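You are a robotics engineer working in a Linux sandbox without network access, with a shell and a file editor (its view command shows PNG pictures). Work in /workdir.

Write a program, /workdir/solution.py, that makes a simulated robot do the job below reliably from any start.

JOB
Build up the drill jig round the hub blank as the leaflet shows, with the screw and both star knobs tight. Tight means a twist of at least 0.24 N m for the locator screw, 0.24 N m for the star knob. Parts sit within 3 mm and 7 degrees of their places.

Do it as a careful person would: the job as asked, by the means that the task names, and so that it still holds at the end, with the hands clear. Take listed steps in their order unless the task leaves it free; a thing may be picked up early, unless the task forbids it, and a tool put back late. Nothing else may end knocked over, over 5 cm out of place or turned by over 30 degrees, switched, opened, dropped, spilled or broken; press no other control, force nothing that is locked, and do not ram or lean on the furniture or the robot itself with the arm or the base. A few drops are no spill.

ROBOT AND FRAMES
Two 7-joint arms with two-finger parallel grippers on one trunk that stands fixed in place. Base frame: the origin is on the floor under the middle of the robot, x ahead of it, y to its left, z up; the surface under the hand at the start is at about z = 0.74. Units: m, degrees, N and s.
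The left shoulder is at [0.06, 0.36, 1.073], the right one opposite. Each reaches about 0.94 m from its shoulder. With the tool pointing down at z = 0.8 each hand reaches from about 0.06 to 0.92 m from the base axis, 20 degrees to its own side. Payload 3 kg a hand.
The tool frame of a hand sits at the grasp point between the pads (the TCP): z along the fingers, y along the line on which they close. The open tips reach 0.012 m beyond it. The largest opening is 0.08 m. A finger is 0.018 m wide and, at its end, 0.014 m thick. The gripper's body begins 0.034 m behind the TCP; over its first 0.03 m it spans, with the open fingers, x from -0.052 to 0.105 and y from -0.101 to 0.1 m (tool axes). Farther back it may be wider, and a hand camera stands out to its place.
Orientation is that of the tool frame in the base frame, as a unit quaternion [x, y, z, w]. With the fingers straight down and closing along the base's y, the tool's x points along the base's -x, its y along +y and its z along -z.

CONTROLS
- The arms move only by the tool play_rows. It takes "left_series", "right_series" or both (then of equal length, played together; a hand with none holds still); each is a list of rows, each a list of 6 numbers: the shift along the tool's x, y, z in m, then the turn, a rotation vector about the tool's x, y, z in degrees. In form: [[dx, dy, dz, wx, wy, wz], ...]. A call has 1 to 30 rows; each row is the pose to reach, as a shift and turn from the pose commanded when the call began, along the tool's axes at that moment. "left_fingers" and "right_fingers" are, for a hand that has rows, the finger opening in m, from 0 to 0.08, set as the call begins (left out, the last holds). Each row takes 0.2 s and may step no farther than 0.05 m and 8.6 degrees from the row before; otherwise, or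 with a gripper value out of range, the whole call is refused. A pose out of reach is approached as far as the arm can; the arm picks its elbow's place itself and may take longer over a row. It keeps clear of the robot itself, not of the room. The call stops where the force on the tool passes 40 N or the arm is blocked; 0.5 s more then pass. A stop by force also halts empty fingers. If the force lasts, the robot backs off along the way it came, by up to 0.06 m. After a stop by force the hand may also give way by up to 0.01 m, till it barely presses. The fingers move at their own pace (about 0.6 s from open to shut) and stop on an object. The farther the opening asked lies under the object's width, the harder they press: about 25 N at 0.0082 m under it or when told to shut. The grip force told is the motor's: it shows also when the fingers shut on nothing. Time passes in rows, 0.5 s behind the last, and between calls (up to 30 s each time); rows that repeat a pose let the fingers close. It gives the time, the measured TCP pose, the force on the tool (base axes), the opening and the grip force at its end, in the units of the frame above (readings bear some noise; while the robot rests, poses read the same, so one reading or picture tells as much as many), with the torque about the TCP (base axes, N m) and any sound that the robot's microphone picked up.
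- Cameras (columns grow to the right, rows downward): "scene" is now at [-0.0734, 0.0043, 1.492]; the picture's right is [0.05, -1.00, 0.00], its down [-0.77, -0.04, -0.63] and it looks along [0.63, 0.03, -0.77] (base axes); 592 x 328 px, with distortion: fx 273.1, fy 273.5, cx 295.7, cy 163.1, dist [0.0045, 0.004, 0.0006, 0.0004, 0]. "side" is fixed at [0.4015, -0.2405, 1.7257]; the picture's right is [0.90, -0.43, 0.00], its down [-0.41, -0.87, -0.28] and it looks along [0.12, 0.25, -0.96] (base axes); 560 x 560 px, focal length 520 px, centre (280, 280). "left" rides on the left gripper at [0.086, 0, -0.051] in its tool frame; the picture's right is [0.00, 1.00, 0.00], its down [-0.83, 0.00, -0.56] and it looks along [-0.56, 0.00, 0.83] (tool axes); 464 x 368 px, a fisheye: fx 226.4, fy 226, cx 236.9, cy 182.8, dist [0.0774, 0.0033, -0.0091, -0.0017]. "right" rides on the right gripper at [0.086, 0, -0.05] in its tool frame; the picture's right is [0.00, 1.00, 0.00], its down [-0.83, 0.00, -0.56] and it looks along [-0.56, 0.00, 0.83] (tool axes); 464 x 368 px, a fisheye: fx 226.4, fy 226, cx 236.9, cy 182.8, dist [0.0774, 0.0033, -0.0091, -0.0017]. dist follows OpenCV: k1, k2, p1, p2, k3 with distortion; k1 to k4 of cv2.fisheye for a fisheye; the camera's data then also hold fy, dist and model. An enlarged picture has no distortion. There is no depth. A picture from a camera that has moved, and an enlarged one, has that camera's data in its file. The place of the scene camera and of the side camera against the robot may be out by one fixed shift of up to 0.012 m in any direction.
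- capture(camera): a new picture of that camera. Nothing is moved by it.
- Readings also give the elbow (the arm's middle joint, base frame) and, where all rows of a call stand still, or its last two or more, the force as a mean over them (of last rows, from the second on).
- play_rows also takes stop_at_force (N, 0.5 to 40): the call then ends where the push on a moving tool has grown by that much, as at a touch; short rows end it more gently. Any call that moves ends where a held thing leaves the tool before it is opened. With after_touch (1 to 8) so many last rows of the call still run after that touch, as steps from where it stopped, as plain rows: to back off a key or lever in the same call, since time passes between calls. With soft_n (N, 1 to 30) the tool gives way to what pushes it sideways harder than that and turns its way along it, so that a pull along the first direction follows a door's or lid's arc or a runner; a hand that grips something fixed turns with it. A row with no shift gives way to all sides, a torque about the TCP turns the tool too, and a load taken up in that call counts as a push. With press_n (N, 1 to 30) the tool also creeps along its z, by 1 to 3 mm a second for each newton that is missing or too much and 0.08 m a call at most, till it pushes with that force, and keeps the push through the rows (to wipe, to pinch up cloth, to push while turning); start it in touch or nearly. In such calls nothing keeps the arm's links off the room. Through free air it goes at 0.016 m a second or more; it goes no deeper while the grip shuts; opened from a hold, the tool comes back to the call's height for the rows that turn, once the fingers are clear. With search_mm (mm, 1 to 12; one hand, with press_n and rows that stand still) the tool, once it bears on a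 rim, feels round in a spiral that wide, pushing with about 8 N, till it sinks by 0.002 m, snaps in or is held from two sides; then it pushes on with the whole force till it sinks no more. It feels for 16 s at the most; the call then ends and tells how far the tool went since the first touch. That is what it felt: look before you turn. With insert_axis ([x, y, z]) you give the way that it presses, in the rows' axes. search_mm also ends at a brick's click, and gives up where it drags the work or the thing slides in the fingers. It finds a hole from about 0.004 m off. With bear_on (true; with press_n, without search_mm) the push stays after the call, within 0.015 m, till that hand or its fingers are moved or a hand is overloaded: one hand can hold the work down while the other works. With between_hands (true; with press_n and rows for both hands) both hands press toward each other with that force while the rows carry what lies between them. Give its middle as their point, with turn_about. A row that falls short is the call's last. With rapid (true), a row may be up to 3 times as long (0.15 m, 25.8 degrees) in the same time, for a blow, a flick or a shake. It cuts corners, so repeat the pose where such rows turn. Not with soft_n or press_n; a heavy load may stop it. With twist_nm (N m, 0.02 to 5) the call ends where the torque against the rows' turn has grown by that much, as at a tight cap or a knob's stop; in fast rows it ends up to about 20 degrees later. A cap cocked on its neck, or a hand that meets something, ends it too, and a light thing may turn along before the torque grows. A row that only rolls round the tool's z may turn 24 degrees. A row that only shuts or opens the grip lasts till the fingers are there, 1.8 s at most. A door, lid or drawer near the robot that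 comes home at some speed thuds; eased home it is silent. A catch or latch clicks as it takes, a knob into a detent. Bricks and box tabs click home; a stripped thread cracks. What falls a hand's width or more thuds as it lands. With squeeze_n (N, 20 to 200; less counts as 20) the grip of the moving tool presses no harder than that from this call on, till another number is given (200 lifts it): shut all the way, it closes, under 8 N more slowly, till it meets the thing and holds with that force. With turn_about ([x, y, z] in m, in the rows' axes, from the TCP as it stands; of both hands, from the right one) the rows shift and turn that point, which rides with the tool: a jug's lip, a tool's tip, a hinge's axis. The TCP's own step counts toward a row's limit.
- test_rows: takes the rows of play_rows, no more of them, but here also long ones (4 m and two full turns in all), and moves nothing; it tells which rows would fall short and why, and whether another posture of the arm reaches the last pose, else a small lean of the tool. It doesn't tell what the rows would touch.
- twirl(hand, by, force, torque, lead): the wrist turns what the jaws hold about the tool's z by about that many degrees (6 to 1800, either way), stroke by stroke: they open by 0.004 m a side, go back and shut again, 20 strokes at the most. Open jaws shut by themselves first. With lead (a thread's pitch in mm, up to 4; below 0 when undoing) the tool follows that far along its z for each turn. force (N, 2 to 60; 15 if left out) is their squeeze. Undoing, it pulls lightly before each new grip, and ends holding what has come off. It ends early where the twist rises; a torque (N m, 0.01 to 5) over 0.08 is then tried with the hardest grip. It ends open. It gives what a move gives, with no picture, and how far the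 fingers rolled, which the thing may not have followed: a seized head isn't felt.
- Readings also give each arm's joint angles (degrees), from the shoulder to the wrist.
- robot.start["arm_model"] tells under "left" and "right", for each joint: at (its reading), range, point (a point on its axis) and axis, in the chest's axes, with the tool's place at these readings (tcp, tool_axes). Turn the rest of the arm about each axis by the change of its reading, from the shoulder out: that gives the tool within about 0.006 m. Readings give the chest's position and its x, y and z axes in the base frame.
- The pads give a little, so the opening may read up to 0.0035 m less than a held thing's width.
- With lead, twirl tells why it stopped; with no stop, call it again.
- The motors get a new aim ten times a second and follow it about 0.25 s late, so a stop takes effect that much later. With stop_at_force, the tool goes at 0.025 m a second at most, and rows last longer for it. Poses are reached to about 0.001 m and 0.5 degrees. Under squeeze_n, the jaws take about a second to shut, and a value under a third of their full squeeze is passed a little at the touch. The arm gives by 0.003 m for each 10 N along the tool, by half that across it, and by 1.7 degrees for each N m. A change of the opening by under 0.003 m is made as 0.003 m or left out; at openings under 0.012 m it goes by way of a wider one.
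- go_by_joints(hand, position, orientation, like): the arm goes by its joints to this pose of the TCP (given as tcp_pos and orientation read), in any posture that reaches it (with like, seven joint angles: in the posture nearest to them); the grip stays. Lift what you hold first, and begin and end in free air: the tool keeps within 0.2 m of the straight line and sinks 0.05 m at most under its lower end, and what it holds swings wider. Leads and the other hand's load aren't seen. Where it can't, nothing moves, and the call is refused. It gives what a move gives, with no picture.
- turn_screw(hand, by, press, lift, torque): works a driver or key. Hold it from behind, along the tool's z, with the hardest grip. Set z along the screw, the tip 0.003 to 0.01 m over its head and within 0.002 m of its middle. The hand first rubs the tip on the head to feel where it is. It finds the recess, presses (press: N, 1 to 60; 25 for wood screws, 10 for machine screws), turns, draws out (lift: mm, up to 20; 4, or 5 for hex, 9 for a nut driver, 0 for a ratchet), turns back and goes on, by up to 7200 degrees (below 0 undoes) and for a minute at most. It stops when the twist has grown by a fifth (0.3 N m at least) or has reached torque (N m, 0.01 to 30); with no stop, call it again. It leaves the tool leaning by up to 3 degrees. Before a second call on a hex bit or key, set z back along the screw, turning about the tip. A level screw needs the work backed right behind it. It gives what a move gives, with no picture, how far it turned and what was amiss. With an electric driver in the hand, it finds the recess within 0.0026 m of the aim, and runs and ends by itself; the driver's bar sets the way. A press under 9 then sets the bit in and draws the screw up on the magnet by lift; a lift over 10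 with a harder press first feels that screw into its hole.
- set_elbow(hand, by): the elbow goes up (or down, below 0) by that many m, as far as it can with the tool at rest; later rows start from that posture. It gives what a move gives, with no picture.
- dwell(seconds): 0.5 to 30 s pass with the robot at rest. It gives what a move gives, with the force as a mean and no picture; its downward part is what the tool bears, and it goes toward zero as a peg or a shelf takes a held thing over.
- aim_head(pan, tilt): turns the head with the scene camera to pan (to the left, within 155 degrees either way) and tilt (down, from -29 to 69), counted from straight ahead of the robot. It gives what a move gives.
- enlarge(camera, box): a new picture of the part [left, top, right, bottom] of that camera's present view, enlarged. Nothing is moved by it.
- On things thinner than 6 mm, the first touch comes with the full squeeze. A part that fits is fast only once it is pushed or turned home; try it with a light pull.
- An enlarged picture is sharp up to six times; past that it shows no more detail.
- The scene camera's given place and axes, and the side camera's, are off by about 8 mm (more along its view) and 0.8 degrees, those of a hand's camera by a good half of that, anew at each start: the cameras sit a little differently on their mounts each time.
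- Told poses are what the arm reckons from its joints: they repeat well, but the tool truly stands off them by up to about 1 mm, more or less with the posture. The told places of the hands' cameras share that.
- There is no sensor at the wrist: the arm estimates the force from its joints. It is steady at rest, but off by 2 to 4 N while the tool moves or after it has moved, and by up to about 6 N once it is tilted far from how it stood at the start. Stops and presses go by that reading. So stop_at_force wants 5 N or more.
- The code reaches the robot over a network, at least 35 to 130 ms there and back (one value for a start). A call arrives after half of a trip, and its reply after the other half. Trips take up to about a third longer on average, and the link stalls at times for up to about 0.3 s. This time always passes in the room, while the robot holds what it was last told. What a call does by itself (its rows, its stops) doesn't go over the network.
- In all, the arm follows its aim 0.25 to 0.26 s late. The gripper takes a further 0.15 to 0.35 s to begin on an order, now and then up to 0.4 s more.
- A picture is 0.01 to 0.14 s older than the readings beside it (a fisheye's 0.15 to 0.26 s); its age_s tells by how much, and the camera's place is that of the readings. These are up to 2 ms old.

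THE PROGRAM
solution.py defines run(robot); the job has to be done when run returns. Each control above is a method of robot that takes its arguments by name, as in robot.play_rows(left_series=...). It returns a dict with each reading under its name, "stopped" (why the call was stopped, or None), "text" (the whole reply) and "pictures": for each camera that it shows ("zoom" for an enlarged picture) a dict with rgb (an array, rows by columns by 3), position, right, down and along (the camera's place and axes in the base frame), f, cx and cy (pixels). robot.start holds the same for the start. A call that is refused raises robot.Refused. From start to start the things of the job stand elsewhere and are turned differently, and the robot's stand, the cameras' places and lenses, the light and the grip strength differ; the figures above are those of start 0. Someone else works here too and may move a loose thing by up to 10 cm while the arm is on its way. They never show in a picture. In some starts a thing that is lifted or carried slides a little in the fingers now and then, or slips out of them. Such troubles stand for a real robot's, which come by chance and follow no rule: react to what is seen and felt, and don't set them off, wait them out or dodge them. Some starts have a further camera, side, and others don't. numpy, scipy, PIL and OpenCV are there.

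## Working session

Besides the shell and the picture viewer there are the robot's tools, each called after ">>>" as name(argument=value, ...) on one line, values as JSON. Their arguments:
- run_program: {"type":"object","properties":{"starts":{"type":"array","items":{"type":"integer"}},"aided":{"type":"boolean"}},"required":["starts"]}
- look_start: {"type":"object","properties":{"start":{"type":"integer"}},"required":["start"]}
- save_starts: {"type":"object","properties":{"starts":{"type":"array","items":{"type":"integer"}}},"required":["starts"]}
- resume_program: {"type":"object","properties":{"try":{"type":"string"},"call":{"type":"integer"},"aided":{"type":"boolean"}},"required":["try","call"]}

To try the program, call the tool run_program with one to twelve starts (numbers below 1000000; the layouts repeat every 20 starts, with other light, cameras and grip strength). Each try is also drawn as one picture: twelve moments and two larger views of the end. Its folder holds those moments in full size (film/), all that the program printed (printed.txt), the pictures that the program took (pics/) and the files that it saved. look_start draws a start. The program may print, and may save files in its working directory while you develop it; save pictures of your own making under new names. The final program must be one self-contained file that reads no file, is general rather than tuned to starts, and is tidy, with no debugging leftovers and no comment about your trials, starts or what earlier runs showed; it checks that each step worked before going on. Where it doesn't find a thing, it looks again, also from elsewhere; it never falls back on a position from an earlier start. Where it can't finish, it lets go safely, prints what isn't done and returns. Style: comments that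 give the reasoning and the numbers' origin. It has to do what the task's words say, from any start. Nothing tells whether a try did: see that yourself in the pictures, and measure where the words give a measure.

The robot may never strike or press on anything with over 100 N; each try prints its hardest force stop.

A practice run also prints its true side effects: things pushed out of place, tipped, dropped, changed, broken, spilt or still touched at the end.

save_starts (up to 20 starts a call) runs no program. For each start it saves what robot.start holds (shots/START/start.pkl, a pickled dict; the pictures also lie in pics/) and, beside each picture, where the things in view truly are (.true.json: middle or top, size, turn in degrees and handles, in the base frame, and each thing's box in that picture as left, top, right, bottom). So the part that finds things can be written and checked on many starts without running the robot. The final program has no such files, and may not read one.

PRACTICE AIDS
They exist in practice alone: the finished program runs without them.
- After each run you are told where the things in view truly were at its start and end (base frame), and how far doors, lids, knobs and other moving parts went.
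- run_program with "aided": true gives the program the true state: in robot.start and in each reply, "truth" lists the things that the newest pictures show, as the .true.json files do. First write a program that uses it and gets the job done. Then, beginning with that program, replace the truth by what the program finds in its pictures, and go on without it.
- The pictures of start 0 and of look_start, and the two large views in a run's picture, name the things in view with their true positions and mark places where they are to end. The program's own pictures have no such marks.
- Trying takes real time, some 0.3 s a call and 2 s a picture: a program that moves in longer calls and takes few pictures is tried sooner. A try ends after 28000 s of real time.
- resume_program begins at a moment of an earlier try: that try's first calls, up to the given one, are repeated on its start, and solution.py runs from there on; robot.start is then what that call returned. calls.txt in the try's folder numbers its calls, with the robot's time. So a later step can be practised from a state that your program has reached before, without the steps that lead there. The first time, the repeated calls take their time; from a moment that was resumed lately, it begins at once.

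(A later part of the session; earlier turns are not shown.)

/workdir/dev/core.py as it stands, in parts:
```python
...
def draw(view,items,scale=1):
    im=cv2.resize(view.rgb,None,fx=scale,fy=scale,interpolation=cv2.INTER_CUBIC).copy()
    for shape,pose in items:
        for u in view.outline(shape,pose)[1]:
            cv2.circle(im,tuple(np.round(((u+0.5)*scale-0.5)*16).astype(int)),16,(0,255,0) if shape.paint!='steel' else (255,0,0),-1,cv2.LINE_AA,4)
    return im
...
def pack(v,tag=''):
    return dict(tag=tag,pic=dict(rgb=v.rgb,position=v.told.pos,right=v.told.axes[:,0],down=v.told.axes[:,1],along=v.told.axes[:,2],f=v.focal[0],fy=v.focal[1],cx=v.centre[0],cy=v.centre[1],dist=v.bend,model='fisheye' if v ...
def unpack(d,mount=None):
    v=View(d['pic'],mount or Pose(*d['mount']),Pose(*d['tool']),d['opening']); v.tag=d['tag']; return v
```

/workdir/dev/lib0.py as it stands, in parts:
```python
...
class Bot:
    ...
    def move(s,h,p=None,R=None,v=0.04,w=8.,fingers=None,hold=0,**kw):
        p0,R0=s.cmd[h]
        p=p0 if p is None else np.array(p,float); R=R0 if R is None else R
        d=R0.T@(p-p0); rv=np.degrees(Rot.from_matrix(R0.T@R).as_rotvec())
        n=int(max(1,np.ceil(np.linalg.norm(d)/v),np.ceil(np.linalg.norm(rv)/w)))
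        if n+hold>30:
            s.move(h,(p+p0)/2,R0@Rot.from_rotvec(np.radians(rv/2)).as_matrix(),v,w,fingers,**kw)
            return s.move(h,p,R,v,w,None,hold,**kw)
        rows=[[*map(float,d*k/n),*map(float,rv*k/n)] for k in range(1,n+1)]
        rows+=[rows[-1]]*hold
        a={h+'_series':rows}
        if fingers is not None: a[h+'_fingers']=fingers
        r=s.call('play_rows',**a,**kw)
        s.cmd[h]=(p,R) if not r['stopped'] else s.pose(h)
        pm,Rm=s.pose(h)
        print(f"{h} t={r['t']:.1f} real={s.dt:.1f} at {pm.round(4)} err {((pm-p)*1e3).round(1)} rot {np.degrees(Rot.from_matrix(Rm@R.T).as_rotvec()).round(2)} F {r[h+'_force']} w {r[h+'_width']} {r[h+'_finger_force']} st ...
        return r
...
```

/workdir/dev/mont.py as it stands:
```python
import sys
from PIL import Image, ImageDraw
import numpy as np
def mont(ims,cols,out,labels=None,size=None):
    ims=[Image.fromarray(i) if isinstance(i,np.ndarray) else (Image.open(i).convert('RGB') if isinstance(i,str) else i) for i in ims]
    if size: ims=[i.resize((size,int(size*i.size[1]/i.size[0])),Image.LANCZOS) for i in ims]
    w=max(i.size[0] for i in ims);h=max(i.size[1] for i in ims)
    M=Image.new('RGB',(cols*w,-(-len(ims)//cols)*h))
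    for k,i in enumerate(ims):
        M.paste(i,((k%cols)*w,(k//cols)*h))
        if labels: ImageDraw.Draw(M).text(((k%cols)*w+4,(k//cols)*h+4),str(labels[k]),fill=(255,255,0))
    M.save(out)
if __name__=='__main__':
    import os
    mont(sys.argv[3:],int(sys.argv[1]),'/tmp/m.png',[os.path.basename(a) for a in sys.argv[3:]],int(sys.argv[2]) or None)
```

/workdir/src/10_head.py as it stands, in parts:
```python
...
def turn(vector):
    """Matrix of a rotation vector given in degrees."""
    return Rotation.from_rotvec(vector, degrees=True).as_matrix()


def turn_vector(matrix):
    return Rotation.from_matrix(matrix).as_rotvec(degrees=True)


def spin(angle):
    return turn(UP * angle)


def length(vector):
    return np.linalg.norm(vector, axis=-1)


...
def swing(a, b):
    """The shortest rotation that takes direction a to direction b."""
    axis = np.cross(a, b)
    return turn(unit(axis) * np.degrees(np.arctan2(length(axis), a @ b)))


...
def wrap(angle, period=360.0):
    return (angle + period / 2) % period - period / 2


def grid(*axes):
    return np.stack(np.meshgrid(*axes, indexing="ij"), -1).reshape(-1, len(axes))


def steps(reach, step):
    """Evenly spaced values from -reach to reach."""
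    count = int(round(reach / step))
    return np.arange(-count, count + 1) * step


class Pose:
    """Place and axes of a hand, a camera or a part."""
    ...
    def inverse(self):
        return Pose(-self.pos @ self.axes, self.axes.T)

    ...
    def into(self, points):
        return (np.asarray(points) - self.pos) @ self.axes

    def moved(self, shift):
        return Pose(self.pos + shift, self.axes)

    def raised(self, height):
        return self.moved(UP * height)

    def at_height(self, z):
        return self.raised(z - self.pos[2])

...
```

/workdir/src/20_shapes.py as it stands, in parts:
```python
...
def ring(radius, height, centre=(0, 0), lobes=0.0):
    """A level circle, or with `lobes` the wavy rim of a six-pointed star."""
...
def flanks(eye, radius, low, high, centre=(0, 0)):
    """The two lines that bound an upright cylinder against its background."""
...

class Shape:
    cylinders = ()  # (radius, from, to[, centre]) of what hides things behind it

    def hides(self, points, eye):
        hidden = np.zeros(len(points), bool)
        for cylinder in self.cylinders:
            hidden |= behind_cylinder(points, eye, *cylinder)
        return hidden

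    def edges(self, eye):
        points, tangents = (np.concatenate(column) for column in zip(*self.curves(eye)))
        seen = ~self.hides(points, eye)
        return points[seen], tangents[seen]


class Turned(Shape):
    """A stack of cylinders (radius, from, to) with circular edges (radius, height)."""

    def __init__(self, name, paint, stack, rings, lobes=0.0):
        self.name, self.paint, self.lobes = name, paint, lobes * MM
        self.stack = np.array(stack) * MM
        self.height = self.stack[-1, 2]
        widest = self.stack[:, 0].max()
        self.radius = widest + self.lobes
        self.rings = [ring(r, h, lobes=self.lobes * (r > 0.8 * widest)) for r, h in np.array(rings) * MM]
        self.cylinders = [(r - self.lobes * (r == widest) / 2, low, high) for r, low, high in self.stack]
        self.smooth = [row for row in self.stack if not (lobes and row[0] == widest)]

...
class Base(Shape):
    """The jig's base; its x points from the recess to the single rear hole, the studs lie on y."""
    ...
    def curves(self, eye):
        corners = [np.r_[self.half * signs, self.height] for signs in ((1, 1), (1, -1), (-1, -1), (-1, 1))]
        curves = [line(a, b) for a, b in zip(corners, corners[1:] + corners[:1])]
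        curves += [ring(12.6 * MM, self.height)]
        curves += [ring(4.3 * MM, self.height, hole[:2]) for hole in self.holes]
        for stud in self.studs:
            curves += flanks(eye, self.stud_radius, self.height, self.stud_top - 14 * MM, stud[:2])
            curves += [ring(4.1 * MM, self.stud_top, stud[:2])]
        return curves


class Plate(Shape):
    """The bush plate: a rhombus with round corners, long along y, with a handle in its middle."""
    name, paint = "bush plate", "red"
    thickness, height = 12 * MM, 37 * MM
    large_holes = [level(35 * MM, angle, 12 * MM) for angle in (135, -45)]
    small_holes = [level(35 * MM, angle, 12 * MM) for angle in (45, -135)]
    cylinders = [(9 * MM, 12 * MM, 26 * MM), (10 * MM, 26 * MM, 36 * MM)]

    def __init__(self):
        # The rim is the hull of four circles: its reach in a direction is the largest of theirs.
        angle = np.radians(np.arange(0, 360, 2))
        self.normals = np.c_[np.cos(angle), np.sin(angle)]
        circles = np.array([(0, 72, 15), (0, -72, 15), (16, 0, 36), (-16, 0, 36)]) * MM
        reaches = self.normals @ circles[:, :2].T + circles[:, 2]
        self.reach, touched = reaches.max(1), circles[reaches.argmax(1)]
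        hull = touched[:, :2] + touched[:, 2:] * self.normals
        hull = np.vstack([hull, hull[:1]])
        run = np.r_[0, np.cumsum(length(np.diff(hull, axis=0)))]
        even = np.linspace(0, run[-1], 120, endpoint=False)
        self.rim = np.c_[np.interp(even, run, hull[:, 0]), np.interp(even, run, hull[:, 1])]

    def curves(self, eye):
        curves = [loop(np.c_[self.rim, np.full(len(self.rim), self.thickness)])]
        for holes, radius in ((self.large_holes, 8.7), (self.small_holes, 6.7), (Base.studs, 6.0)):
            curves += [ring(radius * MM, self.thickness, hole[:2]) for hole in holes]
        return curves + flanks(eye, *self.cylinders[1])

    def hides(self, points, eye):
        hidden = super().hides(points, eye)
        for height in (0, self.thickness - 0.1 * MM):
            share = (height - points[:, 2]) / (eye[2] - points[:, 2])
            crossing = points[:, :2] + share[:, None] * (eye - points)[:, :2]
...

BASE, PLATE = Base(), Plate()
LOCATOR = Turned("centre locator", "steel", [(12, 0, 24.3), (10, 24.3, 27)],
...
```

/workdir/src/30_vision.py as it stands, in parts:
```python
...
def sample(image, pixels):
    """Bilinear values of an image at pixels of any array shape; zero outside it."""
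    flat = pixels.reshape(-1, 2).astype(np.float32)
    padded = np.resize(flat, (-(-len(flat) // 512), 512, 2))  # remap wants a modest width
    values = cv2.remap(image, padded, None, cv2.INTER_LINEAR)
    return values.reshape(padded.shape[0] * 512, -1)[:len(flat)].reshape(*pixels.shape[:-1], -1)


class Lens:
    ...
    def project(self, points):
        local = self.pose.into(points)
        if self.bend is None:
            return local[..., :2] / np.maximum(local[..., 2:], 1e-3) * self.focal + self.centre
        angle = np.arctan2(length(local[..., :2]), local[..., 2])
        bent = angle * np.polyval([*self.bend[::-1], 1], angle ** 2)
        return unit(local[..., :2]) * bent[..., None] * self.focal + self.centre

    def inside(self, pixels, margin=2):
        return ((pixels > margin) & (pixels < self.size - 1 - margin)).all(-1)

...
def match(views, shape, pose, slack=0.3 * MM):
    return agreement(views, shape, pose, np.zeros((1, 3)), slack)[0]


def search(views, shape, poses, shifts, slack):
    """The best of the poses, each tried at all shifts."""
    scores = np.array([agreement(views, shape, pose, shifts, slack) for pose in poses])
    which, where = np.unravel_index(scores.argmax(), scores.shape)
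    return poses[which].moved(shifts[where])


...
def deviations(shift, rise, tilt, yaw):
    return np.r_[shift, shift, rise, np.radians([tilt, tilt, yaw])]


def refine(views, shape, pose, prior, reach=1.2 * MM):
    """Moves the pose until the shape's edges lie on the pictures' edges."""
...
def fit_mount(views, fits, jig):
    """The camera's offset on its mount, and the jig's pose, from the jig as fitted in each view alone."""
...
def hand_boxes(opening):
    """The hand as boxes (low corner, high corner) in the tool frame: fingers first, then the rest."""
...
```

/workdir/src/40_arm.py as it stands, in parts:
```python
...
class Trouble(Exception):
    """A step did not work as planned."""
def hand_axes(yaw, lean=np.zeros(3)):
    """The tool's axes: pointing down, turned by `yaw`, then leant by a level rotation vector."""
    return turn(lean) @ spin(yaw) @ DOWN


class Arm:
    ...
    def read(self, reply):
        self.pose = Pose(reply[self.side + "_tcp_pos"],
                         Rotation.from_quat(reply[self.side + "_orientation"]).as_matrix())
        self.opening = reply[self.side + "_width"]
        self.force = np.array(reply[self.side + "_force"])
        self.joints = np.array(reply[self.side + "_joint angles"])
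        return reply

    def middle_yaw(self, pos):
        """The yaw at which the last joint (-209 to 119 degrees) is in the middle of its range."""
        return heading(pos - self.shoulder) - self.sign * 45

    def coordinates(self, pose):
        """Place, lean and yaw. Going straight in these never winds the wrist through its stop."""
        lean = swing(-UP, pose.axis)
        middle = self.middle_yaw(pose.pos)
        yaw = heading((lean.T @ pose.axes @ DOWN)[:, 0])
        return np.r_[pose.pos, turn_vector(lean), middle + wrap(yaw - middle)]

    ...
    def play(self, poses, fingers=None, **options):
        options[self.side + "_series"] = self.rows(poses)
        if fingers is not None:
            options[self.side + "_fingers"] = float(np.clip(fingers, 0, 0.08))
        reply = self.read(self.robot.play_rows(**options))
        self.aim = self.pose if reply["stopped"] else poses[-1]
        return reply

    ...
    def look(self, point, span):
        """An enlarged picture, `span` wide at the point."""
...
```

View /tmp/m.png

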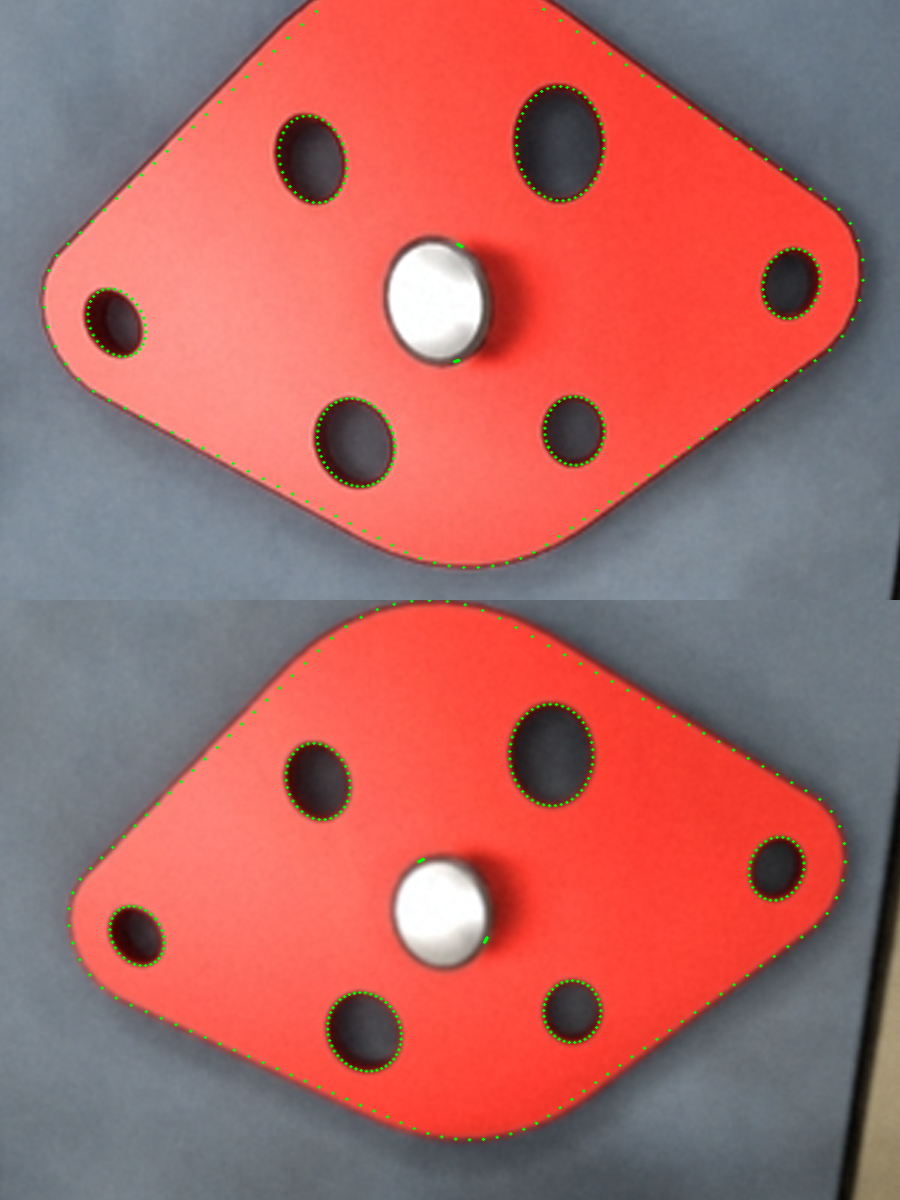

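```bash
cd /workdir; cat > /tmp/a.py <<'E'
exec(open('/workdir/dev/core.py').read())
T=pickle.load(open('alltruth.pkl','rb'))
for s in (0,12):
    V=[unpack(d) for d in pickle.load(open(f'runs/006_start{s}/views.pkl','rb'))]
    t=[t for t in T[s%20] if t['name']=='bush plate'][0]
    p=Pose([*t['centre'][:2],0.74],spin(t['yaw']+90))
    vs=[v for v in V if v.tag=='left survey' and v.inside(v.project(p.pos),80)]
    p=search(vs,PLATE,[p],grid(steps(.004,.001),steps(.004,.001),[0]),1*MM)
    p=refine(vs,PLATE,p,deviations(.003,.002,.3,2),2*MM)
    v=vs[0]
    px=0.2*MM; a=np.arange(-0.1,0.1,px); X,Y=np.meshgrid(a,a,indexing='ij')
    P=p.out(np.stack([X,Y,np.full_like(X,.012)],-1)); im=sample(v.rgb,v.project(P)).astype(float)
    red=(im[...,0]>150)&(im[...,0]>1.4*im[...,1])
    pts=np.c_[X[red],Y[red]]
    ang=np.radians(np.arange(0,360,10)); n=np.c_[np.cos(ang),np.sin(ang)]
    print(((pts@n.T).max(0)*1e3).round(1).reshape(4,9))
    lab,k=ndimage.label(~red)
    for i in range(2,k+1):
        m=lab==i
        if m.sum()>500: print('hole',X[m].mean()*1e3,Y[m].mean()*1e3,np.sqrt(m.sum()/np.pi)*0.2)
print((PLATE.reach[::5]*1e3).round(1).reshape(4,9))
ims=[]
for s in (0,12,27):
    V=[unpack(d) for d in pickle.load(open(f'runs/006_start{s}/views.pkl','rb'))]
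    ims+=[v.rgb for v in V if v.tag=='key']
mont(ims,3,'/tmp/m.png',size=400)
E
python3 /tmp/a.py
```

```text
[[51.8 51.7 51.5 51.4 60.6 69.4 76.6 81.9 85. ]
 [86.  85.1 81.9 76.5 69.4 60.5 51.4 51.3 51.2]
 [50.6 51.6 51.7 51.8 61.2 70.3 77.6 83.1 86.3]
 [87.4 86.4 83.1 77.7 70.5 61.5 52.1 51.9 51.9]]
hole -24.823243156713076 24.394941571958096 8.918479374848921
hole -24.809848484846338 -25.307413419911285 6.859951426461532
hole -0.1659654749523389 -2.1317422884605546 11.617922539652888
hole -0.024563901741534805 71.75671057316262 5.980409585606218
hole 0.07260022067222476 -72.7994115483626 5.883823860496597
hole 24.879390563568446 -25.29623197902801 8.815812033535783
hole 24.79397066811872 24.3896252036972 6.846946767512414
[[51.6 51.6 51.6 51.7 61.  69.9 77.1 82.4 85.6]
 [86.6 85.5 82.3 76.9 69.7 60.8 51.6 51.5 51.5]
 [51.4 51.6 51.6 51.7 61.  70.  77.4 82.6 86. ]
 [87.2 86.1 82.9 77.6 70.4 61.4 52.  51.9 51.7]]
hole -24.797596312148 24.756009219628194 8.794121328888622
hole -24.800227466588694 -24.870742109750484 6.691773665354775
hole 1.7054434133770588 -1.1940878216751625 11.53653889219668
hole 0.016605437181404486 72.12865540044578 5.887068914807362
hole -0.0030876109581603577 -72.23434967194055 5.743660557874923
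hole 24.79442461329611 -24.916267210604687 8.6547491250047
hole 24.767863247866813 24.74336182336539 6.68511092056102
[[52.  51.8 51.  51.  61.3 70.2 77.4 82.7 85.9]
 [87.  85.9 82.7 77.4 70.2 61.3 51.  51.  51.8]
 [52.  51.8 51.  51.  61.3 70.2 77.4 82.7 85.9]
 [87.  85.9 82.7 77.4 70.2 61.3 51.  51.  51.8]]
```

View /tmp/m.png

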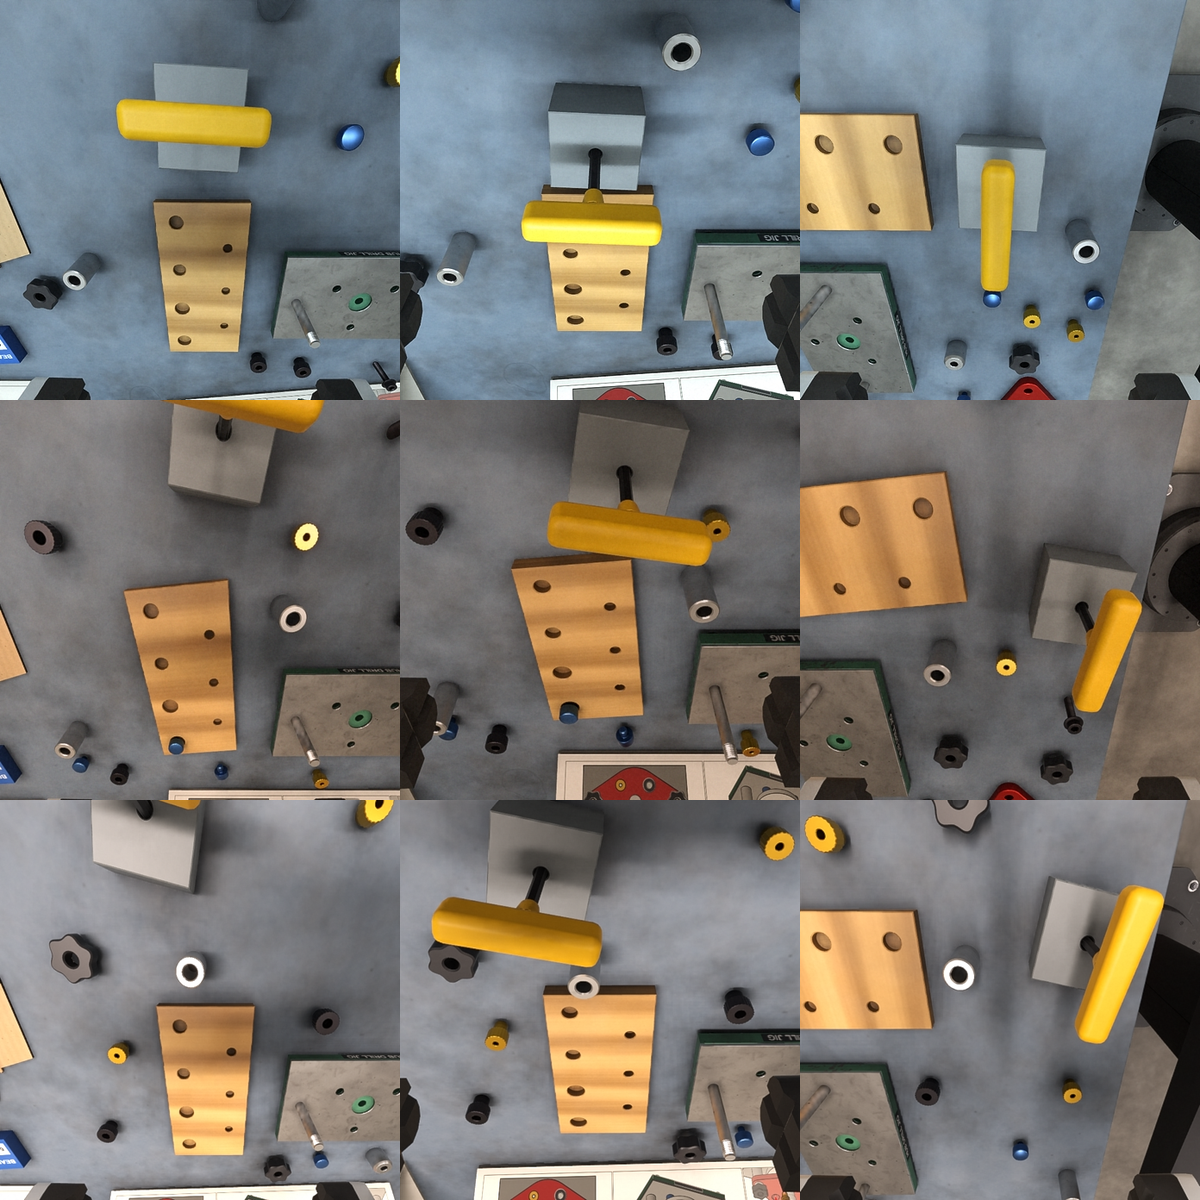

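```bash
cd /workdir; python3 - <<'E'
s=open('src/20_shapes.py').read()
s=s.replace("""        # The rim is the hull of four circles""","""        # The rim is the hull of three circles""")
s=s.replace("(16, 0, 36), (-16, 0, 36)]","(0, 0, 52)]")
s=s.replace("((self.large_holes, 8.7), (self.small_holes, 6.7), (Base.studs, 6.0))","((self.large_holes, 8.7), (self.small_holes, 6.7), (Base.studs, 5.8))")
s=s.replace('''class Shape:
    cylinders = ()  # (radius, from, to[, centre]) of what hides things behind it
''','''def disc(radius, height, centre=(0, 0)):
    """Points all over a level disc, some 4 mm apart."""
    return np.vstack([ring(r, height, centre)[0] for r in np.arange(radius, 0, -4 * MM)])


class Shape:
    cylinders = ()  # (radius, from, to[, centre]) of what hides things behind it
    grip = width = 0.0  # the TCP's height over its foot, and the fingers' opening, when it is held
    grip_yaws = np.arange(0, 360, 10)  # the ways the hand may be turned against it

    def skin(self):
        """Points on what a hand coming from above could touch."""
        return np.vstack([disc(radius, high, *centre) for radius, _, high, *centre in self.cylinders])
''')
s=s.replace('''    def __init__(self, name, paint, stack, rings, lobes=0.0):
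        self.name, self.paint, self.lobes = name, paint, lobes * MM
''','''    def __init__(self, name, paint, grip, width, stack, rings, lobes=0.0):
        self.name, self.paint, self.lobes = name, paint, lobes * MM
        self.grip, self.width = grip * MM, width * MM
        if lobes:
            self.grip_yaws = np.arange(0, 360, 60)  # two lobes on each pad
''')
s=s.replace('''            curves += [ring(4.1 * MM, self.stud_top, stud[:2])]
        return curves
''','''            curves += [ring(4.1 * MM, self.stud_top, stud[:2])]
        return curves

    def skin(self):
        top = grid(steps(self.half[0], 5 * MM), steps(self.half[1], 5 * MM), [self.height])
        return np.vstack([top, super().skin()])
''')
s=s.replace('''    thickness, height = 12 * MM, 37 * MM
''','''    thickness, height, radius, grip, width = np.array([12, 37, 87, 30, 20]) * MM
    grip_yaws = np.array([0, 180])  # so that the hand's camera sees both stud holes
''')
s=s.replace('''        return curves + flanks(eye, *self.cylinders[1])
''','''        return curves + flanks(eye, *self.cylinders[1])

    def skin(self):
        top = np.vstack([self.rim * share for share in np.arange(1, 0.2, -0.1)])
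        return np.vstack([np.c_[top, np.full(len(top), self.thickness)], super().skin()])
''')
i=s.index('BASE, PLATE = Base()')
s=s[:i]+'''# The open tips reach 12 mm past the TCP; each grip height leaves them 1 to 4 mm over the
# surface below the gripped stretch once the part is in place.
BASE, PLATE = Base(), Plate()
LOCATOR = Turned("centre locator", "steel", 23, 24, [(12, 0, 24.3), (10, 24.3, 27)],
                 [(12, 0.3), (12, 24.3), (10, 27), (4.4, 27), (4.4, 0)])
SCREW = Turned("locator screw", "black", 48.3, 13, [(4, 0, 33.4), (9, 33.4, 35), (6.5, 35, 43)],
               [(4, 0), (9, 34.7), (6.5, 42.6), (3.3, 43)])
BUTTON = Turned("rest button", "blue", 23, 18, [(4, 0, 9), (9, 9, 18.5)], [(4, 0.5), (9, 9.3), (9, 18)])
HUB = Turned("hub blank", "steel", 25, 40, [(46, 0, 10), (20, 10, 28)],
             [(46, 0.5), (46, 10), (20, 10), (20, 28), (12.4, 28), (12.4, 0)])
SLEEVE = Turned("spacer sleeve", "steel", 39, 22, [(11, 0, 42)],
                [(11, 0.7), (11, 41), (10.2, 42), (5.5, 41.2), (5.5, 0.8)])
KNOB = Turned("star knob", "black", 23, 31, [(10, 0, 9), (16, 9, 23)],
              [(10, 0), (16, 10), (16, 22), (6.4, 23), (6.4, 0)], lobes=2)
LARGE_BUSH = Turned("large drill bush", "black", 24.5, 22, [(8, 0, 10), (11, 10, 22)],
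                    [(8, 0.7), (11, 10.3), (11, 22), (4.4, 22), (4.4, 0)])
SMALL_BUSH = Turned("small drill bush", "brass", 24.5, 18, [(6, 0, 10), (9, 10, 22)],
                    [(6, 0.7), (9, 10.3), (8.9, 22), (2.5, 22), (2.5, 0)])


'''
open('src/20_shapes.py','w').write(s)
E
cat > src/60_job.py <<'E'
# ---------------------------------------------------------------------------
# The job
# ---------------------------------------------------------------------------

TABLE = 0.74
TRAVEL = TABLE + 0.23


class Thing:
    """A shape at the place where it was last seen or put."""

    def __init__(self, shape, pose):
        self.shape, self.pose = shape, pose

    def __iter__(self):
        return iter((self.shape, self.pose))

    @property
    def middle(self):
        return self.pose.out(UP * self.shape.height / 2)


def locate(views, shape, pose, reach, prior):
    """Finds a shape that is known to within `reach` sideways."""
    step = max(reach / 8, 0.5 * MM)
    yaws = [0] if shape is not KNOB else np.arange(-30, 30, 10)
    poses = [Pose(pose.pos, spin(yaw) @ pose.axes) for yaw in yaws]
    pose = search(views, shape, poses, grid(steps(reach, step), steps(reach, step), [0]), step)
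    pose = refine(views, shape, pose, prior, max(step, 1.2 * MM))
    return pose, match(views, shape, pose)


def clearance(tool, opening, points):
    """The least gap between the points and the hand on its way down to this pose."""
    local = tool.into(points)
    local = local[(local[:, 2] < 11.5 * MM) & (length(local[:, :2]) < 0.15), None]
    low, high = hand_boxes(opening).transpose(1, 0, 2)
    gaps = np.maximum(low - local, local - high)
    gaps[..., 2] = local[..., 2] - high[:, 2]
    return gaps.max(2).min(initial=1.0)


class Job:
    def __init__(self, robot):
        self.robot = robot
        self.arms = [Arm(robot, "left"), Arm(robot, "right")]
        self.loose, self.built, self.fixtures = [], [], []

    def park(self, arm):
        arm.go(arm.aim.at_height(max(TRAVEL, arm.aim.pos[2])), Pose([0.35, arm.sign * 0.5, 1.05], DOWN))

    def travel(self, arm, goal, **options):
        """Up, across and down to the goal, with the other arm out of the way."""
        for other in self.arms:
            if other is not arm and other.aim.pos[1] * other.sign < 0.49:
                self.park(other)
        high = max(TRAVEL, goal.pos[2])
        way = [goal.at_height(high)] + [goal] * int(goal.pos[2] < high - MM)
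        if arm.aim.pos[2] < TRAVEL - 5 * MM:
            way.insert(0, arm.aim.at_height(TRAVEL))
        stopped = arm.go(*way, **options)
        if stopped:
            raise Trouble(f"the {arm.side} arm was stopped on its way: {stopped}")

    def calibrate(self, arm, jig):
        views, fits = [], []
        for yaw, back, height, lean in ((20, 0.04, 0.15, 0), (-60, 0.04, 0.15, 0), (-150, 0.04, 0.15, 0),
                                        (-90, 0, 0.17, -20), (-90, 0.02, 0.17, 22), (-30, 0, 0.22, 0)):
            axes = hand_axes(arm.sign * yaw)
            goal = Pose(jig.pos + UP * height - back * axes[:, 0], axes @ turn([0, lean, 0]))
            if views:
                arm.go(goal, rest=1)
            else:
                self.travel(arm, goal, rest=1)
            views.append(arm.look(jig.pos + UP * 0.03, 0.22))
            fits.append(locate(views[-1:], BASE, jig, 0.012, deviations(0.01, 0.005, 0.5, 3))[0])
        arm.mount, jig, error = fit_mount(views, fits, jig)
        print(arm.side, "mount", arm.mount.pos / MM, turn_vector(arm.mount.axes), jig.pos, jig.yaw, error / MM)
        return jig

    def best_tool(self, arm, tools, opening, ignore=None):
        points = np.vstack([thing.pose.out(thing.shape.skin()) for thing in self.loose + self.built + self.fixtures
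                            if thing is not ignore])

        def cost(tool):
            wrist = abs(arm.coordinates(tool)[6] - arm.middle_yaw(tool.pos))
            return -min(clearance(tool, opening, points), 12 * MM) / MM + wrist / 45 + 100 * (wrist > 150)

        best = min(tools, key=cost)
        print("   yaw", arm.coordinates(best)[6].round(), "clearance", clearance(best, opening, points) / MM)
        return best

    def pick(self, arm, part):
        shape = part.shape
        wide = shape.width + 12 * MM + 2 * shape.lobes if shape is KNOB else shape.width + 12 * MM

        def grasps():
            return [Pose(part.pose.pos + UP * shape.grip, hand_axes(part.pose.yaw + yaw)) for yaw in shape.grip_yaws]

        tool = self.best_tool(arm, grasps(), wide, part)
        self.travel(arm, tool.at_height(TRAVEL), fingers=wide)
        far = arm.look(part.middle, 0.26)
        part.pose, fit = locate([far], shape, part.pose, 0.012, deviations(0.01, 0.0001, 0.01, 10))
        note("far", [far], [part], fit)
        tool = self.best_tool(arm, grasps(), wide, part)
        arm.go(tool.at_height(TRAVEL), tool.raised(55 * MM), rest=1)
        span = 2 * shape.radius + 30 * MM
        near = arm.look(part.middle, span)
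        part.pose, fit = locate([near], shape, part.pose, 0.005, deviations(0.005, 0.0001, 0.01, 10))
        part.pose = refine([far, near], shape, part.pose, deviations(0.003, 0.003, 0.01, 5))
        note("near", [near], [part], fit)
        tool = min(grasps(), key=lambda grasp: abs(wrap(grasp.yaw - tool.yaw)))
        arm.go(tool.raised(30 * MM))
        stopped = arm.go(tool, stride=5 * MM, rest=1, stop_at_force=10)
        print("   down", stopped, (arm.pose.pos - tool.pos) / MM)
        at = arm.look(part.middle, span)
        part.pose = refine([near, at], shape, part.pose, deviations(0.003, 0.003, 0.01, 5))
        note("at", [at], [part], match([at], shape, part.pose))
        hold = arm.pose.inverse() @ part.pose
        reply = arm.play([arm.aim], fingers=0)
        print("   hold", hold.pos / MM, "width", arm.opening, reply[arm.side + "_finger_force"], arm.force)
        hold.pos[1] = 0
        arm.held = Thing(shape, hold)
        self.loose.remove(part)
        stopped = arm.go(arm.aim.raised(15 * MM), stride=8 * MM) or arm.go(arm.aim.raised(40 * MM))
        print("   lifted", stopped, arm.opening, arm.force)
        self.see_held(arm, arm.look(arm.pose.out(hold.out(UP * shape.height / 2)), span))

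    def see_held(self, arm, view):
        shape, hold = arm.held
        pose = refine([view], shape, view.tool @ hold, deviations(0.5 * MM, 0.5 * MM, 0.5, 2))
        found = view.tool.inverse() @ pose
        print("   in hand", found.pos / MM, "tilt", turn_vector(swing(-UP, found.axis)), "yaw", (view.tool @ found).yaw)
        note("held", [view], [Thing(shape, pose)], match([view], shape, pose))
        return found

    def place(self, arm, host, seat, entry):
        """Puts the held part at `seat` in the host's frame; it first meets the host `entry` higher up."""
        shape, hold = arm.held
        wide = shape.width + 10 * MM
        yaws = shape.grip_yaws if shape is PLATE else Shape.grip_yaws

        def tool_for(yaw):
            return Pose(host.pose.out(seat), spin(host.pose.yaw + yaw)) @ hold.inverse()

        tools = [tool_for(yaw) for yaw in yaws]
        yaw = yaws[tools.index(self.best_tool(arm, tools, wide))]
        views = []
        for gap in (55 * MM, 6 * MM):
            goal = tool_for(yaw).raised(entry + gap)
            if views:
                arm.go(goal, rest=1)
            else:
                self.travel(arm, goal, rest=1)
            target = host.pose.out(seat) + UP * entry
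            span = 2 * shape.radius + (70 if shape is not PLATE else 30) * MM
            view = arm.look(target, span if not views else span - 30 * MM)
            view.blockers = [*self.built, Thing(shape, arm.pose @ hold)]
            views.append(view)
            if len(views) == 1:
                host.pose, fit = locate(views, host.shape, host.pose, 4 * MM, deviations(3 * MM, 2 * MM, 0.2, 0.5))
            else:
                host.pose = refine(views, host.shape, host.pose, deviations(2 * MM, 2 * MM, 0.2, 0.5))
            print("   host", host.pose.pos, host.pose.yaw, host.pose.tilt, "lag", (arm.pose.pos - goal.pos) / MM)
            note("host", [view], [host], match([view], *host))
        hold = self.see_held(arm, views[-1])
        goal = tool_for(yaw)
        arm.go(goal.raised(entry + 2 * MM), stride=2 * MM, rest=1)
        print("   over", (arm.pose.pos - arm.aim.pos) / MM, arm.force)
        for attempt in range(3):
            stopped = arm.go(goal.raised(max(entry - 5 * MM, -3 * MM)), stride=1.5 * MM, stop_at_force=8)
            if not stopped and entry > 15 * MM:
                stopped = arm.go(goal.raised(5 * MM), stride=4 * MM, stop_at_force=8)
            if not stopped:
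                stopped = arm.go(goal.raised(-4 * MM), stride=1.5 * MM, stop_at_force=8)
            left = arm.pose.pos[2] - goal.pos[2]
            print("   down", stopped, (arm.pose.pos - goal.pos) / MM, arm.force)
            if left < 1.2 * MM or attempt:
                break
            view = arm.look(target, span - 30 * MM)
            note("rim", [view], [host, Thing(shape, arm.pose @ hold)], 0)
            reply = arm.play([arm.aim] * 2, press_n=10, search_mm=3)
            arm.aim = arm.pose
            print("   search", reply["text"][:400], (arm.pose.pos - goal.pos) / MM, arm.force)
            break
        part = Thing(shape, arm.pose @ hold)
        self.built.append(part)
        return part

    def release(self, arm, part):
        arm.play([arm.aim], fingers=part.shape.width + 10 * MM)
        arm.held = None
        arm.go(arm.aim.raised(40 * MM), rest=1)
        view = arm.look(part.middle, 2 * part.shape.radius + 40 * MM)
        view.blockers = self.built
        before = part.pose
        part.pose = refine([view], *part, deviations(MM, MM, 1, 5))
        print("   let go", (part.pose.pos - before.pos) / MM, "in jig", self.jig.pose.into(part.pose.pos) / MM, part.pose.tilt)
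        note("placed", [view], [part], match([view], *part))

    def tighten(self, arm, part, lead):
        for _ in range(4):
            z = arm.pose.pos[2]
            reply = arm.read(self.robot.twirl(hand=arm.side, by=1800, force=20, torque=0.4, lead=lead))
            arm.aim = arm.pose
            print("   twirl", reply["text"][:700], reply[arm.side + "_wrist_torque"], (arm.pose.pos[2] - z) / MM)
            note("twirl", [arm.look(arm.pose.pos - UP * 0.015, 0.06)], [], 0)
            if reply["stopped"]:
                break
        part.pose = arm.pose @ arm.held.pose

    def fetch(self, shape, target):
        def distance(option):
            arm, part = option
            return max(length((point - arm.shoulder)[:2]) for point in (part.pose.pos, target))

        arm, part = min(itertools.product(self.arms, [part for part in self.loose if part.shape is shape]), key=distance)
        print("==", shape.name, arm.side, part.pose.pos)
        self.pick(arm, part)
        return arm

    def fit(self, shape, host, seat, entry, lead=None):
        arm = self.fetch(shape, host.pose.out(seat))
        part = self.place(arm, host, seat, entry)
        if lead:
            self.tighten(arm, part, lead)
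        self.release(arm, part)
        return part

    def build(self):
        jig = self.jig
        locator = self.fit(LOCATOR, jig, UP * 18 * MM, 2 * MM)
        self.fit(SCREW, locator, UP * 0 * MM, 27 * MM, lead=1.25)
        for hole in BASE.holes:
            self.fit(BUTTON, jig, hole - UP * 9 * MM, 9 * MM)
        self.fit(HUB, locator, UP * 11.5 * MM, 16 * MM)
        for stud in BASE.studs:
            self.fit(SLEEVE, jig, stud + UP * BASE.height, 66.4 * MM)
        plate = self.fit(PLATE, jig, UP * 62 * MM, 24.4 * MM)
        for stud in BASE.studs:
            self.fit(KNOB, plate, plate.pose.into(jig.pose.out(stud)) * [1, 1, 0] + UP * 23 * MM, 1.4 * MM, lead=1.5)
        for shape, holes in ((LARGE_BUSH, PLATE.large_holes), (SMALL_BUSH, PLATE.small_holes)):
            for hole in holes:
                self.fit(shape, plate, hole - UP * 10 * MM, 10 * MM)
        for arm in self.arms:
            self.park(arm)
E
cat >> dev/core.py <<'E'
NOTES=[]
def note(tag,views,things,fit):
    """dev only: overlay pictures"""
    import os
    os.makedirs('ov',exist_ok=True)
    for v in views:
        n=len(NOTES); NOTES.append(pack(v,tag))
        NOTES[-1]['things']=[(t.shape.name,t.pose.pos,t.pose.axes) for t in things]
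        NOTES[-1]['blockers']=[(t.shape.name,t.pose.pos,t.pose.axes) for t in v.blockers]
        pickle.dump(NOTES[-1],open(f'ov/{n:03d}.pkl','wb'))
        cv2.imwrite(f'ov/{n:03d}_{tag}.jpg',draw(v,things)[...,::-1])
        print(f'   [{n}] {tag} fit {fit:.2f}',[(t.pose.pos.round(4).tolist(),round(t.pose.yaw,1)) for t in things])
SHAPES={s.name:s for s in list(globals().values()) if isinstance(s,Shape)}
def layout_of(robot):
    T=pickle.load(open('/workdir/alltruth.pkl','rb'))
    now=np.array([t['centre'] for t in robot.start['truth']])
    return min(T,key=lambda k:np.linalg.norm(now[:,None]-np.array([t['centre'] for t in T[k]]),axis=2).min(1).sum()),T
E
cat > solution.py <<'E'
exec(open('/workdir/dev/core.py').read())
import time,traceback
def run(robot):
    out=sys.stdout; sys.stdout=open('log.txt','w',buffering=1); t0=time.time()
    try:
        k,T=layout_of(robot); job=Job(robot)
        for t in T[k]:
            th=Thing(SHAPES[t['name']],Pose([*t['centre'][:2],t['foot_top_z'][0]],spin(t['yaw']+(90 if t['name'] in('jig base','bush plate') else 0))))
            if th.shape is BASE: job.jig=th; job.built.append(th)
            else: job.loose.append(th)
        # the key, roughly
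        job.fixtures.append(Thing(Turned('key','yellow',0,0,[(70,0,115)],[(5,5)]),job.jig.pose.moved([-0.19,-0.18,0])))
        for arm in job.arms: job.jig.pose=job.calibrate(arm,job.jig.pose)
        job.build()
    except Exception: traceback.print_exc(file=sys.stdout)
    print(time.time()-t0)
    sys.stdout=out
E
python3 -c "
exec(open('dev/core.py').read())
for s in SHAPES.values(): print(s.name,s.skin().shape)
"
```

```text
jig base (949, 3)
bush plate (1158, 3)
centre locator (228, 3)
locator screw (174, 3)
rest button (118, 3)
hub blank (1015, 3)
spacer sleeve (113, 3)
star knob (289, 3)
large drill bush (177, 3)
small drill bush (148, 3)
```

>>> run_program(starts=[0,4,7], aided=true)

```text
start 0: the program ran to its end; ended at 368 s after 246 calls; force stops 0; side effects: jig knob is still touched; picture: runs/007_start0/film.png
truly, at the start (base frame, m): jig base middle [0.635, 0.01, 0.783], turned -90.0 degrees; centre locator middle [0.522, 0.037, 0.753], turned 99.0 degrees; rest button middle [0.52, 0.128, 0.749], turned -4.0 degrees; rest button middle [0.375, -0.044, 0.749], turned 58.0 degrees; rest button middle [0.478, -0.047, 0.749], turned 29.0 degrees; hub blank middle [0.663, 0.191, 0.754], turned -134.0 degrees; bush plate middle [0.433, 0.18, 0.759], turned -88.0 degrees; spacer sleeve middle [0.399, -0.116, 0.761], turned -118.0 degrees; spacer sleeve middle [0.595, -0.288, 0.761], turned -159.0 degrees; large drill bush middle [0.751, -0.03, 0.751], turned 105.0 degrees; large drill bush middle [0.741, -0.092, 0.751], turned -14.0 degrees; small drill bush middle [0.389, -0.001, 0.751], turned 37.0 degrees; small drill bush middle [0.437, -0.022, 0.751], turned 158.0 degrees; locator screw middle [0.755, 0.08,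 0.761], turned -90.0 degrees; star knob middle [0.443, 0.044, 0.751], turned 73.0 degrees; star knob middle [0.628, -0.343, 0.751], turned 81.0 degrees
truly, at the end (base frame, m): jig base middle [0.635, 0.01, 0.783], turned -90.0 degrees; centre locator middle [0.635, 0.01, 0.77], turned 131.0 degrees; rest button middle [0.671, 0.01, 0.76], turned -110.0 degrees; rest button middle [0.617, 0.041, 0.76], turned 70.0 degrees; rest button middle [0.617, -0.021, 0.76], turned -121.0 degrees; hub blank middle [0.634, 0.01, 0.784], turned -149.0 degrees; bush plate middle [0.635, 0.009, 0.817], turned -90.0 degrees; spacer sleeve middle [0.635, 0.082, 0.781], turned -146.0 degrees; spacer sleeve middle [0.499, -0.263, 0.761], turned -157.0 degrees; large drill bush middle [0.751, -0.03, 0.751], turned 105.0 degrees; large drill bush middle [0.741, -0.092, 0.751], turned -14.0 degrees; small drill bush middle [0.383, -0.015, 0.75], turned 4.0 degrees; small drill bush middle [0.437, -0.022, 0.751], turned 158.0 degrees; locator screw middle [0.755, 0.08, 0.761], turned -90.0 degrees; star knob middle [0.14, 0.033, 0.225], turned 175.0 degrees; star knob middle [0.628, -0.343, 0.751], turned 81.0 degrees

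start 4: the program ran to its end; ended at 902 s after 370 calls; force stops 0; side effects: none; picture: runs/007_start4/film.png
truly, at the start (base frame, m): jig base middle [0.535, -0.09, 0.783], turned -90.0 degrees; centre locator middle [0.329, -0.078, 0.753], turned 103.0 degrees; rest button middle [0.66, -0.014, 0.749], turned -117.0 degrees; rest button middle [0.661, -0.234, 0.749], turned 126.0 degrees; rest button middle [0.496, -0.413, 0.749], turned -172.0 degrees; hub blank middle [0.611, 0.096, 0.754], turned 16.0 degrees; bush plate middle [0.318, 0.063, 0.759], turned -58.0 degrees; spacer sleeve middle [0.66, -0.122, 0.761], turned 125.0 degrees; spacer sleeve middle [0.354, -0.383, 0.761], turned -31.0 degrees; large drill bush middle [0.66, -0.189, 0.751], turned 70.0 degrees; large drill bush middle [0.633, -0.343, 0.751], turned -26.0 degrees; small drill bush middle [0.577, -0.393, 0.751], turned 106.0 degrees; small drill bush middle [0.471, 0.035, 0.751], turned -75.0 degrees; locator screw middle [0.374, -0.263, 0.761], turned 167.0 degrees; star knob middle [0.43, -0.098, 0.751], turned 39.0 degrees; star knob middle [0.395, -0.174, 0.751], turned 121.0 degrees
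truly, at the end (base frame, m): jig base middle [0.535, -0.09, 0.783], turned -90.0 degrees; centre locator middle [0.535, -0.09, 0.77], turned 89.0 degrees; rest button middle [0.516, -0.121, 0.76], turned -119.0 degrees; rest button middle [0.517, -0.059, 0.76], turned -1.0 degrees; rest button middle [0.57, -0.09, 0.76], turned 150.0 degrees; hub blank middle [0.535, -0.09, 0.784], turned -1.0 degrees; bush plate middle [0.535, -0.09, 0.82], turned -90.0 degrees; spacer sleeve middle [0.534, -0.162, 0.781], turned 129.0 degrees; spacer sleeve middle [0.535, -0.018, 0.781], turned -10.0 degrees; large drill bush middle [0.559, -0.116, 0.814], turned 80.0 degrees; large drill bush middle [0.51, -0.066, 0.814], turned 35.0 degrees; small drill bush middle [0.559, -0.066, 0.814], turned 138.0 degrees; small drill bush middle [0.509, -0.115, 0.814], turned 39.0 degrees; locator screw middle [0.374, -0.263, 0.761], turned 167.0 degrees; star knob middle [0.535, -0.018, 0.825], turned 38.0 degrees; star knob middle [0.534, -0.162, 0.825], turned 97.0 degrees

start 7: the program ran to its end; ended at 1045 s after 382 calls; force stops 1, the hardest at 40 N; side effects: none; picture: runs/007_start7/film.png
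truly, at the start (base frame, m): jig base middle [0.535, 0.01, 0.783], turned -90.0 degrees; centre locator middle [0.632, 0.065, 0.753], turned 57.0 degrees; rest button middle [0.641, 0.149, 0.749], turned 81.0 degrees; rest button middle [0.352, 0.032, 0.749], turned -118.0 degrees; rest button middle [0.633, -0.013, 0.749], turned -26.0 degrees; hub blank middle [0.558, 0.182, 0.754], turned -78.0 degrees; bush plate middle [0.322, 0.244, 0.759], turned -122.0 degrees; spacer sleeve middle [0.397, -0.175, 0.761], turned 162.0 degrees; spacer sleeve middle [0.293, 0.089, 0.761], turned -42.0 degrees; large drill bush middle [0.579, -0.287, 0.751], turned 71.0 degrees; large drill bush middle [0.442, -0.053, 0.751], turned 60.0 degrees; small drill bush middle [0.474, -0.252, 0.751], turned 68.0 degrees; small drill bush middle [0.303, -0.054, 0.751], turned -160.0 degrees; locator screw middle [0.565, 0.267, 0.761], turned 43.0 degrees; star knob middle [0.648, -0.071, 0.751], turned -140.0 degrees; star knob middle [0.391, -0.27, 0.751], turned -13.0 degrees
truly, at the end (base frame, m): jig base middle [0.533, 0.011, 0.783], turned -90.0 degrees; centre locator middle [0.534, 0.011, 0.77], turned 30.0 degrees; rest button middle [0.648, 0.091, 0.749], turned 5.0 degrees; rest button middle [0.515, 0.042, 0.76], turned -90.0 degrees; rest button middle [0.515, -0.021, 0.76], turned -101.0 degrees; hub blank middle [0.534, 0.011, 0.783], turned -93.0 degrees; bush plate middle [0.533, 0.011, 0.82], turned -90.0 degrees; spacer sleeve middle [0.397, -0.175, 0.761], turned 162.0 degrees; spacer sleeve middle [0.534, 0.083, 0.781], turned -33.0 degrees; large drill bush middle [0.553, -0.02, 0.824], turned 124.0 degrees; large drill bush middle [0.508, 0.035, 0.814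], turned -22.0 degrees; small drill bush middle [0.508, -0.014, 0.813], turned 33.0 degrees; small drill bush middle [0.558, 0.035, 0.814], turned -156.0 degrees; locator screw middle [0.533, 0.011, 0.77], turned 16.0 degrees; star knob middle [0.533, -0.061, 0.825], turned 136.0 degrees; star knob middle [0.534, 0.082, 0.825], turned -62.0 degrees
```

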